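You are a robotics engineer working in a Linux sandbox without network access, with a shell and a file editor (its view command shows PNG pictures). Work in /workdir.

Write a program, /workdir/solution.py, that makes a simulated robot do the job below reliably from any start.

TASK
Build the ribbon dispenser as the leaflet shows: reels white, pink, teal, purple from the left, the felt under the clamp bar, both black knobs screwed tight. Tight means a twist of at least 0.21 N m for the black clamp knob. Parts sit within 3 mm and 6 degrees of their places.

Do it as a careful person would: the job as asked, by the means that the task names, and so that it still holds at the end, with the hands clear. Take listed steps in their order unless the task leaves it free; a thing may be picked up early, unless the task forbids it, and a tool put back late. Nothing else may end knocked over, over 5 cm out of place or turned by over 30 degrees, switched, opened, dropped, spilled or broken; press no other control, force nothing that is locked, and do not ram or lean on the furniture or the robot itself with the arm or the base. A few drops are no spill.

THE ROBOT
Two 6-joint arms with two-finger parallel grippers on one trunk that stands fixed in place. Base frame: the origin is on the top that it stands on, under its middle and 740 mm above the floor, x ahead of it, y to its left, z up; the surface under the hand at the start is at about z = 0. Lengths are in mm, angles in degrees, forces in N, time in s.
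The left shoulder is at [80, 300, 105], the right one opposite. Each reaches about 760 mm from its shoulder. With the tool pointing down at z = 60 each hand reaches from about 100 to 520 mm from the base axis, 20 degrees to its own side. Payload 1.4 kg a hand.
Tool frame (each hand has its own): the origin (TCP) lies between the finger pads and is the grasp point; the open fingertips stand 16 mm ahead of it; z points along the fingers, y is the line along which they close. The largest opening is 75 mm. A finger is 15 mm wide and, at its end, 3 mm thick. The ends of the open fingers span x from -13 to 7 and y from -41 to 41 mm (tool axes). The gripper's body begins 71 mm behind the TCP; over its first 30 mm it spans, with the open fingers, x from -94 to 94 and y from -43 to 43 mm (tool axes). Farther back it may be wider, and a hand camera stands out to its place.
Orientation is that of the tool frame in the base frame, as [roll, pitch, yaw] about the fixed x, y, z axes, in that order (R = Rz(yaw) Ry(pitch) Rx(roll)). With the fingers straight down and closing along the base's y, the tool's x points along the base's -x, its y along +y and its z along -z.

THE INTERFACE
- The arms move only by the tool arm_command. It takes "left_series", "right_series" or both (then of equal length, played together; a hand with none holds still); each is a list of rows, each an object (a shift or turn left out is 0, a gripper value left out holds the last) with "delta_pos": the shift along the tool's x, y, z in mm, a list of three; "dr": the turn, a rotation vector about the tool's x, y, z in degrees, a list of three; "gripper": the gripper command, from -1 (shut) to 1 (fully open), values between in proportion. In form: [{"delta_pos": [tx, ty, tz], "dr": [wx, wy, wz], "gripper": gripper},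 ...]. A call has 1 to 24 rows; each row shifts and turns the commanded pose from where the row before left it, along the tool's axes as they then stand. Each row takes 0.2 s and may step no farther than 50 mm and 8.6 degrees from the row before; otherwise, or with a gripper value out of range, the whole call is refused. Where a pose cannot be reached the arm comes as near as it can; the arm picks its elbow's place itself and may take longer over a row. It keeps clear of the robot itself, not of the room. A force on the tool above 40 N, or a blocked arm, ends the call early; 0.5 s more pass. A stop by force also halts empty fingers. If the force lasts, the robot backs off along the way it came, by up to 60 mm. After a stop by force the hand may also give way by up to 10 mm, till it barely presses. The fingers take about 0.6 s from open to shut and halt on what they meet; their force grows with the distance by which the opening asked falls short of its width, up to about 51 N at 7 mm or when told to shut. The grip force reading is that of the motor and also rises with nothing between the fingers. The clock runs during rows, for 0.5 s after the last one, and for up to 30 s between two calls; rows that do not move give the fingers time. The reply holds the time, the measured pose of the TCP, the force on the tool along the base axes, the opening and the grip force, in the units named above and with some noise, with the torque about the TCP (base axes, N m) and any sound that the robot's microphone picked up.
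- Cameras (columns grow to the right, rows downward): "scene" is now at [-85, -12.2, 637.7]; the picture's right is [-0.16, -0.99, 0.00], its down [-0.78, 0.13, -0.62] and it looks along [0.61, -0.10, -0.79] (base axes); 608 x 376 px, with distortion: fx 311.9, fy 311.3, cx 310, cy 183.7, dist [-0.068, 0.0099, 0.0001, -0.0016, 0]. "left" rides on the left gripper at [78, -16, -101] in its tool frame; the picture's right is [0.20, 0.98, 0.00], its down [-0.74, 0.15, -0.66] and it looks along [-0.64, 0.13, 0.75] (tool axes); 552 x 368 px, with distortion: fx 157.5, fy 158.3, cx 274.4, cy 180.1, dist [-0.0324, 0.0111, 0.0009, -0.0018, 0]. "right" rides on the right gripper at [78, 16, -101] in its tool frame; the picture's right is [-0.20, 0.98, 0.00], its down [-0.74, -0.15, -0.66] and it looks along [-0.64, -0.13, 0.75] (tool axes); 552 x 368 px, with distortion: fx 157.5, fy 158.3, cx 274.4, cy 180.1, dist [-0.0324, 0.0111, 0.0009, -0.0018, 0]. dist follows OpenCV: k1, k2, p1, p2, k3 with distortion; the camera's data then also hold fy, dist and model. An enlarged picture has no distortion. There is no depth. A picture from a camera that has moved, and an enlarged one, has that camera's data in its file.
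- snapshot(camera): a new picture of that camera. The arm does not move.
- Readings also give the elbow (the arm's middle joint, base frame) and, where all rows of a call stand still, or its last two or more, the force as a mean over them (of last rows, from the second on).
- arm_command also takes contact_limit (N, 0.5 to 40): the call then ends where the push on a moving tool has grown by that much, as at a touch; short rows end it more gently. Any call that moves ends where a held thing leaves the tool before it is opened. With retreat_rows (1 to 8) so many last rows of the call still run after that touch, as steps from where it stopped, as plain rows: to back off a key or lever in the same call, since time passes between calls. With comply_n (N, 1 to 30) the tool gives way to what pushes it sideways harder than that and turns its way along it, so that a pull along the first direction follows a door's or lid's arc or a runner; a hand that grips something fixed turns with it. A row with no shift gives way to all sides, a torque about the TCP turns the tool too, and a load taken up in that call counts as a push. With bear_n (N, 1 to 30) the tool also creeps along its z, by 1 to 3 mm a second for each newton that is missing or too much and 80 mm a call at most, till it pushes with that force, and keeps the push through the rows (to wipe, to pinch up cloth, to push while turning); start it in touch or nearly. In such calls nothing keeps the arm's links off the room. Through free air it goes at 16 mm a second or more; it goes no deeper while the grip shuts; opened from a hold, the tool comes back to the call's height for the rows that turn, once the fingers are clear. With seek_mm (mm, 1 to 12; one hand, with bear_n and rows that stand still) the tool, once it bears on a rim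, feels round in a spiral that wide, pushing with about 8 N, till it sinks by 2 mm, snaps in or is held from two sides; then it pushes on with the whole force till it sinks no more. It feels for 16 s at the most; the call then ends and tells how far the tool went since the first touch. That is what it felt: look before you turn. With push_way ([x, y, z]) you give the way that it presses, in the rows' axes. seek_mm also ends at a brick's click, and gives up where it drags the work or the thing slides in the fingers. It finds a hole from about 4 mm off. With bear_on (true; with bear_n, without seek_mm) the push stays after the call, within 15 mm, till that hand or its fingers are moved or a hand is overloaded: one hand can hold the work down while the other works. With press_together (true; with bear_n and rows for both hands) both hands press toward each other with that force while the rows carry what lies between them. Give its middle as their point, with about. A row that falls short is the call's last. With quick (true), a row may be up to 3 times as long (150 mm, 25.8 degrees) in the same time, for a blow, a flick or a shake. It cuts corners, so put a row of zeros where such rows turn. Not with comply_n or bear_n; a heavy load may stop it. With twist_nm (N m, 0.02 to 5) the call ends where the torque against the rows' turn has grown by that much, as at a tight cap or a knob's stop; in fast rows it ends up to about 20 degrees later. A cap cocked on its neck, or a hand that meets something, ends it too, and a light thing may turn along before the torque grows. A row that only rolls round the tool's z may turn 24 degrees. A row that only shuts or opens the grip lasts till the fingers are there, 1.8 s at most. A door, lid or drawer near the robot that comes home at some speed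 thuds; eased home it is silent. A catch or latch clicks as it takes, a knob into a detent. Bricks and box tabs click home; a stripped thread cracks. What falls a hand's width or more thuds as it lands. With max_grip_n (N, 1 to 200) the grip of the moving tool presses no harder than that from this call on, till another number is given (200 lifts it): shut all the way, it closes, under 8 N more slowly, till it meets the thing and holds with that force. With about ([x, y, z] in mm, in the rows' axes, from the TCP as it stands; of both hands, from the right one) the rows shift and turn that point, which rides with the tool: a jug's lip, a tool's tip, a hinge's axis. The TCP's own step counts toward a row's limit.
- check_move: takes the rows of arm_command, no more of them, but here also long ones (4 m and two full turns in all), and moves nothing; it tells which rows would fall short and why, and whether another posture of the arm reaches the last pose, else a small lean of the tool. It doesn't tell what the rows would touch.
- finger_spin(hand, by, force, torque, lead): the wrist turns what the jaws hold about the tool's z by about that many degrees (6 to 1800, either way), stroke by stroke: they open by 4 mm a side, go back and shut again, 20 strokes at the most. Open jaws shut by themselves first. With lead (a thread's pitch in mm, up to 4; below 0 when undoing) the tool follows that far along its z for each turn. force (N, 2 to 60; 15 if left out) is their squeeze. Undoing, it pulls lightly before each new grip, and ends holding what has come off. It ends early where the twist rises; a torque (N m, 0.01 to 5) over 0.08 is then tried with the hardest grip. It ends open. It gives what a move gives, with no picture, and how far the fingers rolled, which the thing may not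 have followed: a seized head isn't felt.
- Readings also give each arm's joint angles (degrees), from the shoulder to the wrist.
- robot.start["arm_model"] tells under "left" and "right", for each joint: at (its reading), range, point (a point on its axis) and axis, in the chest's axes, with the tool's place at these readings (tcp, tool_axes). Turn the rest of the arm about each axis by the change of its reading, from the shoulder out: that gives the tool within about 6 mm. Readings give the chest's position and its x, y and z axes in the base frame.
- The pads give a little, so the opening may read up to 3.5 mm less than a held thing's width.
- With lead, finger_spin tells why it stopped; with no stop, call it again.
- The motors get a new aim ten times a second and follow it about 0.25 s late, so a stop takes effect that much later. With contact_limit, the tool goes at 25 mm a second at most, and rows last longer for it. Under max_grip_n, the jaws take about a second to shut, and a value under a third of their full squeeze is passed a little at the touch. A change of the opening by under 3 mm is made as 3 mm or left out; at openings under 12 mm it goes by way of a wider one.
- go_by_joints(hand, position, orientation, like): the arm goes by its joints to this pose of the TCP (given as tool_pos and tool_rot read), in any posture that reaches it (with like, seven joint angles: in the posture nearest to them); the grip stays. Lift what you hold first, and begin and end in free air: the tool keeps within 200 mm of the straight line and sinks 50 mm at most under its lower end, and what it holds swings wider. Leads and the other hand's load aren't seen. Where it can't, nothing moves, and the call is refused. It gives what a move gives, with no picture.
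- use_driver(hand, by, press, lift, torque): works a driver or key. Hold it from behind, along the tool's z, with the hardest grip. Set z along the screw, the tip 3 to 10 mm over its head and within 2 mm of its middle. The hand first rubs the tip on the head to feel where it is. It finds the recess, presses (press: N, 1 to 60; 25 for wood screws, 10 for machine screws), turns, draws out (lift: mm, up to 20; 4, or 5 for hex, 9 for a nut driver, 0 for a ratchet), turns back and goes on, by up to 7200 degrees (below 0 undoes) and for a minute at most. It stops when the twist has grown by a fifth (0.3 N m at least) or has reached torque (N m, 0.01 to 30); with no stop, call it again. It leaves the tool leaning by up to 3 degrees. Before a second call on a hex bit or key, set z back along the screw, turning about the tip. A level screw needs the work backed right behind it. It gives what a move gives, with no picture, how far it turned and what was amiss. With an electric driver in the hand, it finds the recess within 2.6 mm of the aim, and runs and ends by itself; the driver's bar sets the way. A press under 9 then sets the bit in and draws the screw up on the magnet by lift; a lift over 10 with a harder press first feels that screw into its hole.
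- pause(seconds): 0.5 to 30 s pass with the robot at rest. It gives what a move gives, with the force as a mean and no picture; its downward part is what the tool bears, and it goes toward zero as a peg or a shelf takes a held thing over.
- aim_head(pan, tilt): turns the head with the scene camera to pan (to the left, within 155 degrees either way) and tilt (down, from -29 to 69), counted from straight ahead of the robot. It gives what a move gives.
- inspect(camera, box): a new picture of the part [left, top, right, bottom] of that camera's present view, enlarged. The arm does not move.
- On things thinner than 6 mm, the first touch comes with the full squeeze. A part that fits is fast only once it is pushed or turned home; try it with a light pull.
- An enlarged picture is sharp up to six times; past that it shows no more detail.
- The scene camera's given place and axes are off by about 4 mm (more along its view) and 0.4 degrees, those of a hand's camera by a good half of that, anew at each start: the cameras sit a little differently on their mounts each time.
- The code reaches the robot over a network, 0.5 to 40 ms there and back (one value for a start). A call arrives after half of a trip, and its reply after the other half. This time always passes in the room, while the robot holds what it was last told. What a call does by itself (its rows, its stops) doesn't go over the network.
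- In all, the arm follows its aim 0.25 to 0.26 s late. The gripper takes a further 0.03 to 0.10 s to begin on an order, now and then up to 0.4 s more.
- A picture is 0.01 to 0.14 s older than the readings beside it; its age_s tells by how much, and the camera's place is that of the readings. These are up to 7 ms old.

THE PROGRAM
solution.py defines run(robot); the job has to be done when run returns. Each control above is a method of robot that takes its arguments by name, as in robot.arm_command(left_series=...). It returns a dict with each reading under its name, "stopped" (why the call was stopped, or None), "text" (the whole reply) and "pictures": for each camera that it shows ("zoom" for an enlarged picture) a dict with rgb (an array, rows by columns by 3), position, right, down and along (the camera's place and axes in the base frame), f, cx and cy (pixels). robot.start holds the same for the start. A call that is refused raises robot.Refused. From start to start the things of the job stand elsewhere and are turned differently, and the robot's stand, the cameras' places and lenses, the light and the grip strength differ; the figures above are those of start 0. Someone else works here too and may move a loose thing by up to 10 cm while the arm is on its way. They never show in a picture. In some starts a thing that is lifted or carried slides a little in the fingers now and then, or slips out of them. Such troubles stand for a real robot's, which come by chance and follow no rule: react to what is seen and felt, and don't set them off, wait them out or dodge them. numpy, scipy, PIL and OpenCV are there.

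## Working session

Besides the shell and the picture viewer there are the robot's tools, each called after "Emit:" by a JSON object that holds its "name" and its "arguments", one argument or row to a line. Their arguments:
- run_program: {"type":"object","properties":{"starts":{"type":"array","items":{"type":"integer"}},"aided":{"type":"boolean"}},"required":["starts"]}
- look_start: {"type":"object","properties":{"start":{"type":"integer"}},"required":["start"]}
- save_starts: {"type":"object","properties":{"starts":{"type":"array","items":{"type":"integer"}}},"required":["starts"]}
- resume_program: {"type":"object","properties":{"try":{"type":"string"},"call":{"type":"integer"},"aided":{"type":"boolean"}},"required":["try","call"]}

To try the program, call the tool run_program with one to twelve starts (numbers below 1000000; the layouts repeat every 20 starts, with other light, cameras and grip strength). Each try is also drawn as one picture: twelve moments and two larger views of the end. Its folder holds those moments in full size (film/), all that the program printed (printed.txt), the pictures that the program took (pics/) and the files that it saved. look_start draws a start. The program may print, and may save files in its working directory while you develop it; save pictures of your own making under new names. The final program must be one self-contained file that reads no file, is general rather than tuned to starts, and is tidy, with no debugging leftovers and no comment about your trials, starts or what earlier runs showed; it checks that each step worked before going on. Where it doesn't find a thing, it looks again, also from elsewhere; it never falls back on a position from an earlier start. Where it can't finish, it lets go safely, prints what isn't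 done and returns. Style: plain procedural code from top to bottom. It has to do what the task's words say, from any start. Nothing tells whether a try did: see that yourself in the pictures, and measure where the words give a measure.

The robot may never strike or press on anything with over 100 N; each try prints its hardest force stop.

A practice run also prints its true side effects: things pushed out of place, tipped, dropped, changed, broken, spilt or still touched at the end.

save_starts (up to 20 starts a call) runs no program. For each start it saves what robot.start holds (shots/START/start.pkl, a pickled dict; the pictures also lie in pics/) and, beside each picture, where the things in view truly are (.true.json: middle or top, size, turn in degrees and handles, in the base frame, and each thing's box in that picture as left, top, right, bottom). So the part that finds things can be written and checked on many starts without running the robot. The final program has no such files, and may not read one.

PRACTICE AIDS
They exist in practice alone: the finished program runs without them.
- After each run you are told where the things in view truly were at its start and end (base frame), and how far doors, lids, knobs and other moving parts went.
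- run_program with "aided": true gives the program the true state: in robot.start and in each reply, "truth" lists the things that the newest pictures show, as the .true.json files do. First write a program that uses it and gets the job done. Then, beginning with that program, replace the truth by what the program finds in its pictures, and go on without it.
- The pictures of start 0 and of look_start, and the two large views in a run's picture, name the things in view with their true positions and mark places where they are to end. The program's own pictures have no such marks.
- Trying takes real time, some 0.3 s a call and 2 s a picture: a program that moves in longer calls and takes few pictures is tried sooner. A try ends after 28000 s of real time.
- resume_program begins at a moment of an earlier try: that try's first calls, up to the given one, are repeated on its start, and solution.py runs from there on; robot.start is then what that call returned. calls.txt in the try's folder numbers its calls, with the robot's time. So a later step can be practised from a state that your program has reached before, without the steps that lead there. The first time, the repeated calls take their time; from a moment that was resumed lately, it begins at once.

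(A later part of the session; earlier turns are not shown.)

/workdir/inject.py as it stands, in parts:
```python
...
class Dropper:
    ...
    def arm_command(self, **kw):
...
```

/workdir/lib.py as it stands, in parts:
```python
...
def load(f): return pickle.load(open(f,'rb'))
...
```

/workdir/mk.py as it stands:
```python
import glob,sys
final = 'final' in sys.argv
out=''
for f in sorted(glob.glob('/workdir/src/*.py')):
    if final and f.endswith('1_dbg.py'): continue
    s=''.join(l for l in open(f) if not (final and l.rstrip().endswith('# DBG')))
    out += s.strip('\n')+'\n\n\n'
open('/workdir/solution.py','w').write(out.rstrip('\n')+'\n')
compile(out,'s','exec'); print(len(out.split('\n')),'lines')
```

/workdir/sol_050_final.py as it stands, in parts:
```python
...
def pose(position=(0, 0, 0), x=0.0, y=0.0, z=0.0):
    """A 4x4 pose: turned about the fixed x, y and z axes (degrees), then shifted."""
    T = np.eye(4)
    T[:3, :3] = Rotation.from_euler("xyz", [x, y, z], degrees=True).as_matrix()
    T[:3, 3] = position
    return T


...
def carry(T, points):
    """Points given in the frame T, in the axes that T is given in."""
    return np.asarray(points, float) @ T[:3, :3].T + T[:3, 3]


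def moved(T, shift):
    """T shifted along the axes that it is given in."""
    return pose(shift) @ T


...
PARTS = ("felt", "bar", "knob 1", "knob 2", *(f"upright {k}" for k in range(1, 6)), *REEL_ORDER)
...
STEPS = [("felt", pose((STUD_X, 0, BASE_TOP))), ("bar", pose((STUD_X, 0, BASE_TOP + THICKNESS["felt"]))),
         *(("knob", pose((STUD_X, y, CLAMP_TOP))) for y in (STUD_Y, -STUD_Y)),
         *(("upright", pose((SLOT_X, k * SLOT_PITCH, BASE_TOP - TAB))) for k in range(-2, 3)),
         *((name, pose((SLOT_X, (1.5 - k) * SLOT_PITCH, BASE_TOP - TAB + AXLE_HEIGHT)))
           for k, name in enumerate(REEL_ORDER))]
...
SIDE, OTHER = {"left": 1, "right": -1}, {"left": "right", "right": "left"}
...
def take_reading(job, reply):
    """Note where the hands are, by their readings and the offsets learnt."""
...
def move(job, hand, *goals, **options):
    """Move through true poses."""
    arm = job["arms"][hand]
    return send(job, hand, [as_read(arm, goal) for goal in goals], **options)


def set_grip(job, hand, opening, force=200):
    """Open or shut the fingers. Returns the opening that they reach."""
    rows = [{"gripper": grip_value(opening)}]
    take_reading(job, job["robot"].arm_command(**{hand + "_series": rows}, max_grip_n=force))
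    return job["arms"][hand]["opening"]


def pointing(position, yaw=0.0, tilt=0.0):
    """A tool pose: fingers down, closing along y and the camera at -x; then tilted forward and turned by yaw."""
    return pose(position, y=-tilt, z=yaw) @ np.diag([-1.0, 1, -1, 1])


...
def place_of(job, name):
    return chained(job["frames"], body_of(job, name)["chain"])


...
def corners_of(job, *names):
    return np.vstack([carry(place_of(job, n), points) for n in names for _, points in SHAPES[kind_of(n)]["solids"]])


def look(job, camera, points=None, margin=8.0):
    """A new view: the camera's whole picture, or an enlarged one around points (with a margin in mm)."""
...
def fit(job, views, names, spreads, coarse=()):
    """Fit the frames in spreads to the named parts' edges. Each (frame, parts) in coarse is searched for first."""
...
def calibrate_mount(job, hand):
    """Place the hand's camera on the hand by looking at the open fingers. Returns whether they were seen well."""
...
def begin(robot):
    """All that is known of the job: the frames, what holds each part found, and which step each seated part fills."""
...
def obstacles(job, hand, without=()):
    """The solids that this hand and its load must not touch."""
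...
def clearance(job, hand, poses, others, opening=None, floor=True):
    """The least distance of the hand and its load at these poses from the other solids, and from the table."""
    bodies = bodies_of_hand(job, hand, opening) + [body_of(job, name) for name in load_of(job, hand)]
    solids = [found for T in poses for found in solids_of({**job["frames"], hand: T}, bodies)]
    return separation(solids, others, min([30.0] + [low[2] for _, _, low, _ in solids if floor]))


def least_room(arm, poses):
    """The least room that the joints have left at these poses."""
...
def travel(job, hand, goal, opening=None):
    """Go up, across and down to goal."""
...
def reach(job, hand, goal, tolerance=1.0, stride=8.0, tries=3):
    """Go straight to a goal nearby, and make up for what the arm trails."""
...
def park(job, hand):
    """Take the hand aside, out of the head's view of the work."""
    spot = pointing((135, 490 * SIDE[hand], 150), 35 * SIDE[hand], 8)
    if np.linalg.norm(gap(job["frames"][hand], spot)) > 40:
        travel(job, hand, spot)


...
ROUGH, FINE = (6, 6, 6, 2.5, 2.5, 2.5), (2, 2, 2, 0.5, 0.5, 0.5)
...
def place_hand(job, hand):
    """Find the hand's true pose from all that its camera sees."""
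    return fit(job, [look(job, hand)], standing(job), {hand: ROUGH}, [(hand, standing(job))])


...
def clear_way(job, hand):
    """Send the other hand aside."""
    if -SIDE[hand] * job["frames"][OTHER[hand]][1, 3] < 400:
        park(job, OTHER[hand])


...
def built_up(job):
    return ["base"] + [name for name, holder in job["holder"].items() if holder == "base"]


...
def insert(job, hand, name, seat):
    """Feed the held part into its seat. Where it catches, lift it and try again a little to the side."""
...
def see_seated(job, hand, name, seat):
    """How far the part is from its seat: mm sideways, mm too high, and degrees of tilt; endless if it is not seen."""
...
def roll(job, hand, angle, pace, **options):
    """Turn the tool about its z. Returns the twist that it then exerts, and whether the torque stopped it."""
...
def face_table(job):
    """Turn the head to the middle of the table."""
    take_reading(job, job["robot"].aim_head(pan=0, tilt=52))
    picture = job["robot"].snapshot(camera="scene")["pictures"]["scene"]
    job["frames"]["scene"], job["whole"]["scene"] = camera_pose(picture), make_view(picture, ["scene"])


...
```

```bash
cd /workdir && python3 - <<'E'
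import ast,builtins,symtable
src=open('solution.py').read()
top=symtable.symtable(src,'s','exec')
defined={s.get_name() for s in top.get_symbols() if s.is_assigned() or s.is_imported() or s.is_namespace()}
def walk(t):
    for s in t.get_symbols():
        if s.is_global() and s.is_referenced() and s.get_name() not in defined and not hasattr(builtins,s.get_name()):
            print('undefined',t.get_name(),s.get_name())
    for c in t.get_children(): walk(c)
walk(top); print('checked')
E
grep -h "# DBG" src/*.py | cut -c1-170; grep -n "truth\|open(\|pickle\|DBG\|start [0-9]" solution.py
```

```text
checked
import os, pickle, time  # DBG
np.set_printoptions(precision=2, suppress=True, linewidth=250)  # DBG
def log(job, *a):  # DBG
    with open('log.txt', 'a') as f: print(f"{job['reply']['t']:6.1f}", *a, file=f)  # DBG
def shot(job, view, bodies, others):  # DBG
    n = job['nshot'] = job.get('nshot', 0) + 1  # DBG
    im = (255 * (view['rgb'][:, :, ::-1] / 255.) ** 0.75).astype(np.uint8)  # DBG
    for b in bodies:  # DBG
        px, nr, w, _ = visible_edges(job['frames'], view, b, others)  # DBG
        if not len(px): continue  # DBG
        m, c = match_edges(view, px, nr, 2)  # DBG
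        for p, mm, cc in zip(px, m, c): cv2.circle(im, tuple(int(v) for v in np.round(p * 16)), 10, (0, 255, 0) if abs(mm) < 1.3 and cc > 0.15 else (0, 0, 255), -1, cv2.L
    os.makedirs('o', exist_ok=True); cv2.imwrite(f'o/{n:03d}.jpg', im)  # DBG
    pickle.dump(dict(view={k: v for k, v in view.items() if k not in ('smooth', 'distances', 'rgb')}, png=cv2.imencode('.png', view['rgb'])[1], frames=job['frames'], hold
    log(job, '   shot', n)  # DBG
def checkpoint(job, name):  # DBG
    pickle.dump({k: v for k, v in job.items() if k not in ('robot', 'reply', 'mishaps')}, open(f'cp_{name}.pkl', 'wb')); log(job, 'CHECKPOINT', name)  # DBG
def restore(robot, path):  # DBG
    job = pickle.load(open('/workdir/runs/' + path, 'rb')); job['robot'] = robot; job['mishaps'] = (Failed, robot.Refused); job['nshot'] = 0; job.setdefault('misses', [])
    job["reply"] = reply  # DBG
        if joints_for(arm, aim)[1] <= 0.5: log(job, 'LIMIT', gap(aim, within_reach(arm, aim)))  # DBG
        log(job, 'send', hand, len(rows), 'at', job["frames"][hand][:3, 3], 'lag', gap(arm["read"], arm["aim"]), 'F', reply[hand + "_contact_force"], 'w', arm["opening"],
    reply = job['reply']; log(job, 'grip', hand, opening, '->', reply[hand + "_gripper_width"], reply[hand + "_grasp_force"], 'F', reply[hand + "_contact_force"], reply["
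    log(job, 'fit', {k: round(float(v), 2) for k, v in met.items()}, *[f"{k}: {step_between(expected[k], frames[k])}" for k in spreads if k not in seats])  # DBG
    for view in views: shot(job, view, [body_of(job, n) for n in names], others)  # DBG
    log(job, 'mount', hand, met, step_between(expected[mount], frames[mount]))  # DBG
    shot(job, view, fingers_of(job, hand), [])  # DBG
    log(job, 'check', step_between(pointing((0, 0, 0)), T)[3:], answer[:150])  # DBG
    log(job, 'travel', hand, 'z', round(best[1][0][2, 3]), round(best[1][-1][2, 3]), 'clear', round(best[2], 1), 'room', round(best[3], 1), 'ARC' * (len(best[1]) > 5))  #
    log(job, 'PLAN', name, round(best[0], 1), *([best[1], 'cost', best[2].get('cost', 0), 'open', best[4], 'tilt', round(180 - lean(best[3])), 'z', (lying @ best[5] @ bes
    log(job, 'GRIP', name, step_between(frames[name] @ grip, frames[hand]))  # DBG
    log(job, 'HELD', name, step_between(inv(grip), frames["slip"] @ frames[name]))  # DBG
    log(job, 'PASS', name, round(best[0], 1), *([] if best[1] is None else [f"{h} {A[:3, 2]} {solve_joints(job['arms'][h], A)[0].round()}" for h, A in ((giver, best[1][0]
    log(job, 'REST', name, round(merit, 1), step_between(pose(), T), 'z', (T @ grip)[:3, 2], solve_joints(job['arms'][hand], T @ grip)[0].round())  # DBG
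        log(job, 'MISS', step_between(job["frames"]["base"] @ hover, place_of(job, name)), round(aside, 1), 'hover', 0)  # DBG
    log(job, 'MISS', step_between(job["frames"]["base"] @ way[-1], place_of(job, name)), round(miss[:, 2].max(), 1), 'dip', 0)  # DBG
        log(job, 'MISS', step_between(job["frames"]["base"] @ way[-1], place_of(job, name)), round(miss[:, 2].max(), 1), 'dip', 0)  # DBG
        log(job, 'MISS', step_between(job["frames"]["base"] @ seat, place_of(job, name)), round(now, 1), 'lower', stuck)  # DBG
    log(job, 'FINAL', name, step_between(pose(), T), round(met[name], 2))  # DBG
    log(job, 'STROKES', name, best)  # DBG
    log(job, 'roll', round(angle), reply[hand + "_moment"], reply[hand + "_contact_force"], arm["opening"], (reply["stopped"] or '')[:60])  # DBG
            log(job, 'TIGHT', name, twist)  # DBG
    log(job, '   guess', name, loose, round(met, 2), round(seen, 2), round(merit, 2), step_between(pose(), chained(frames, body["chain"])))  # DBG
    log(job, 'SPOT', name, round(merit, 2), T is not None and step_between(pose(), T))  # DBG
    job['merit'] = merit  # DBG
    shot(job, view, [body_of(job, n) for n in job["holder"]], scenery(job))  # DBG
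        shot(job, view, [body_of(job, n) for n in job["holder"]], scenery(job))  # DBG
            log(job, 'MISHAP', mishap)  # DBG
            for c in ('scene', 'left', 'right'): shot(job, look(job, c), [], [])  # DBG
            checkpoint(job, f'mishap{job["nshot"]}')  # DBG
    log(job, 'WORK', {k: round(float(v), 2) for k, v in met.items()})  # DBG
            checkpoint(job, name.replace(' ', ''))  # DBG
        log(job, 'FAILED', mishap)  # DBG
```

Emit:
{"name": "save_starts", "arguments": {
  "starts": [141,157]
}}

```text
shots/141: start.pkl, pics/000_scene.true.json, pics/000_right.true.json, pics/000_left.true.json
shots/157: start.pkl, pics/000_scene.true.json, pics/000_right.true.json, pics/000_left.true.json
```

```bash
cd /workdir && cat > exp_twist.py <<'E'
import sys, pickle, types
sys.path.insert(0, '/workdir')
from sol_050_final import *
def measure(robot, number):
    first = pickle.load(open(f'/workdir/shots/{number}/start.pkl', 'rb'))
    job = begin(types.SimpleNamespace(start=first, Refused=robot.Refused)); job['robot'] = robot
    take_reading(job, robot.start)
    for hand, arm in job['arms'].items(): arm['aim'] = arm['read']
    for hand, side in SIDE.items():
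        set_grip(job, hand, 75)
        for x, y in ((200, 440), (150, 490), (270, 400)):
            move(job, hand, pointing((x, y * side, 150), 0, 12))
            if calibrate_mount(job, hand): break
    face_table(job)
    for hand in SIDE: park(job, hand)
    F = job['frames']
    base = {141: (314, -60, 0), 157: (315, 41, 0)}[number]
    F['base'] = pose(base); job['holder']['base'] = None
    for step, name in enumerate(PARTS):
        F[name] = STEPS[step][1]; job['holder'][name] = 'base'; job['done'][name] = step
    built = built_up(job)
    print(fit(job, [look(job, 'scene', corners_of(job, *built))], built, {'scene': ROUGH}, [('scene', built)]))
    for name, step in (('knob 1', 2), ('knob 2', 3)):
        seat = STEPS[step][1]
        centre = place_of(job, name)[:3, 3]
        best = None
        for hand, arm in job['arms'].items():
            things = obstacles(job, hand, [name, 'felt', 'bar'])
            for yaw in range(-120, 121, 10):
                poses = [pointing(centre + (0, 0, z), yaw + d) for z in (21, 60) for d in (0, 20, 45)]
                c = min(clearance(job, hand, poses, things, 40, False), least_room(arm, poses) / 2)
                if best is None or c > best[0]: best = c, hand, yaw
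        c, hand, yaw = best; print(name, best)
        above = lambda h: pointing(carry(F['base'] @ seat, (0, 0, h)), yaw)
        clear_way(job, hand); travel(job, hand, above(50), 42); place_hand(job, hand); reach(job, hand, above(35), tries=1)
        print('seated', see_seated(job, hand, name, seat))
        def sweep(tag, n, d):
            out = []
            for _ in range(n):
                roll(job, hand, d, 3)
                r = robot.arm_command(**{hand + '_series': [{}] * 3})
                out.append((round(r[hand + '_joint angles'][6], 1), r[hand + '_moment'][2]))
            print(tag, out)
        sweep('free air, undoing', 6, -2); sweep('free air, back', 6, 2)
        reach(job, hand, above(20.5), 1.3)
        print('grip', set_grip(job, hand, 0, 200))
        sweep('on the knob, undoing', 22, -2)
        set_grip(job, hand, 42); reach(job, hand, moved(F[hand], (0, 0, 60)), tries=1)
E
cat > solution.py <<'E'
import sys; sys.path.insert(0, '/workdir')
from exp_twist import measure
def run(robot): measure(robot, 141)
E
```

```text
(no output)
```

Emit:
{"name": "resume_program", "arguments": {
  "try": "050_start141",
  "call": 732
}}

```text
start 141: the program ran to its end; ended at 1006 s after 166 calls; force stops 0; side effects: none; picture: runs/052_start141/film.png
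truly, at the start (base frame, mm): wooden upright middle [405.0, 322.0, 47.0], turned -93.0 degrees; wooden upright middle [403.0, 276.0, 47.0], turned -93.0 degrees; wooden upright middle [401.0, 230.0, 47.0], turned -93.0 degrees; wooden upright middle [398.0, 184.0, 47.0], turned -93.0 degrees; wooden upright middle [396.0, 138.0, 47.0], turned -93.0 degrees; white lace reel middle [379.0, -312.0, 34.0], turned 7.0 degrees; pink ribbon reel middle [291.0, -413.0, 34.0], turned 7.0 degrees; teal ribbon reel middle [390.0, -401.0, 34.0], turned 7.0 degrees; purple ribbon reel middle [280.0, -324.0, 34.0], turned 7.0 degrees; green felt strip middle [256.0, 237.0, 19.0], turned -93.0 degrees; silver clamp bar middle [311.0, 234.0, 20.0], turned -93.0 degrees; black clamp knob middle [172.0, -248.0, 7.0], turned 124.0 degrees; black clamp knob middle [360.0, -243.0, 15.0], turned -83.0 degrees; board of uprights middle [346.0, 232.0, 8.0], turned -93.0 degrees; board of reels middle [332.0, -338.0, 7.0], turned -83.0 degrees; small pink lace top middle [602.0, 277.0, 31.0], its own corners (two of the hem, then the upper outer ends) [[618.0, 350.0, 10.0], [666.0, 185.0, 2.0], [597.0, 252.0, 1.0], [583.0, 273.0, 1.0]], the middle of its top edge [662.0, 247.0, 2.0], 15% lying open
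truly, at the end (base frame, mm): wooden upright middle [344.0, 26.0, 51.0], turned -90.0 degrees; wooden upright middle [344.0, -16.0, 51.0], turned -90.0 degrees; wooden upright middle [344.0, -60.0, 51.0], turned -90.0 degrees; wooden upright middle [343.0, -103.0, 51.0], turned -90.0 degrees; wooden upright middle [344.0, -147.0, 51.0], turned -90.0 degrees; white lace reel middle [343.0, 5.0, 71.0], turned 0.0 degrees; pink ribbon reel middle [344.0, -38.0, 71.0], turned 180.0 degrees; teal ribbon reel middle [343.0, -81.0, 71.0], turned -1.0 degrees; purple ribbon reel middle [344.0, -124.0, 71.0], turned 0.0 degrees; green felt strip middle [260.0, -61.0, 26.0], turned -90.0 degrees; silver clamp bar middle [259.0, -61.0, 33.0], turned -90.0 degrees; black clamp knob middle [260.0, -164.0, 43.0], turned 99.0 degrees; black clamp knob middle [260.0, 44.0, 43.0], turned -91.0 degrees; dispenser base middle [314.0, -60.0, 25.0], turned -90.0 degrees; board of reels middle [332.0, -338.0, 7.0], turned -83.0 degrees; dispenser leaflet middle [585.0, -60.0, 133.0], turned -90.0 degrees
{'base': np.float64(0.8573518575200515), 'felt': np.float64(0.9956360448820487), 'bar': np.float64(0.9959874261599482), 'knob 1': np.float64(0.8583255512254324), 'knob 2': np.float64(0.8268587696092621), 'upright 1': np.float64(0.8930976361900713), 'upright 2': np.float64(0.8952306745424707), 'upright 3': np.float64(0.9333059734883792), 'upright 4': np.float64(0.954415554703788), 'upright 5': np.float64(0.8905405367226561), 'white': np.float64(0.8593438937726016), 'pink': np.float64(0.9451919514899336), 'teal': np.float64(0.9180605201723927), 'purple': np.float64(0.9599363602144186)}
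knob 1 (np.float64(7.441788530719613), 'left', -110)
seated (np.float64(0.19678193086038342), np.float64(-0.1419063354025738), np.float64(0.08928917117104263))
free air, undoing [(-50.2, -0.02), (-48.0, 0.0), (-46.5, -0.03), (-44.6, -0.04), (-42.7, -0.04), (-40.9, -0.02)]
free air, back [(-42.2, 0.01), (-44.1, 0.03), (-46.2, -0.01), (-47.6, 0.05), (-49.7, 0.0), (-51.7, 0.02)]
grip 26.8
on the knob, undoing [(-51.1, -0.2), (-50.1, -0.31), (-48.3, -0.35), (-46.3, -0.25), (-44.1, -0.22), (-41.6, -0.16), (-39.5, -0.07), (-37.4, -0.08), (-35.6, 0.03), (-34.2, -0.12), (-32.9, -0.18), (-32.3, -0.39), (-31.1, -0.52), (-29.4, -0.5), (-27.5, -0.47), (-25.4, -0.4), (-23.1, -0.3), (-21.8, -0.32), (-19.2, -0.27), (-17.3, -0.26), (-15.5, -0.23), (-13.5, -0.19)]
knob 2 (np.float64(9.367450257848205), 'right', 80)
seated (np.float64(0.3250181596053509), np.float64(-0.05211582003912696), np.float64(0.4128984743294058))
free air, undoing [(-40.3, 0.0), (-41.6, -0.04), (-43.6, -0.05), (-45.3, -0.03), (-46.8, 0.0), (-48.9, -0.05)]
free air, back [(-47.5, 0.02), (-45.6, 0.01), (-43.9, 0.03), (-42.0, -0.01), (-40.4, 0.03), (-38.7, 0.07)]
grip 26.4
on the knob, undoing [(-38.5, -0.12), (-39.3, -0.29), (-41.3, -0.31), (-42.9, -0.28), (-45.0, -0.2), (-47.4, -0.15), (-49.6, -0.05), (-51.5, 0.07), (-53.3, -0.02), (-54.1, -0.2), (-55.2, -0.27), (-56.2, -0.52), (-57.8, -0.48), (-59.5, -0.51), (-61.7, -0.38), (-64.1, -0.32), (-66.2, -0.3), (-68.3, -0.26), (-70.4, -0.24), (-72.6, -0.24), (-74.3, -0.18), (-77.1, -0.1)]
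```

```bash
cd /workdir && python3 mk.py final && cmp solution.py sol_050_final.py && cmp solution.py runs/050_start141/solution.py && echo identical
```

```text
1854 lines
identical
```

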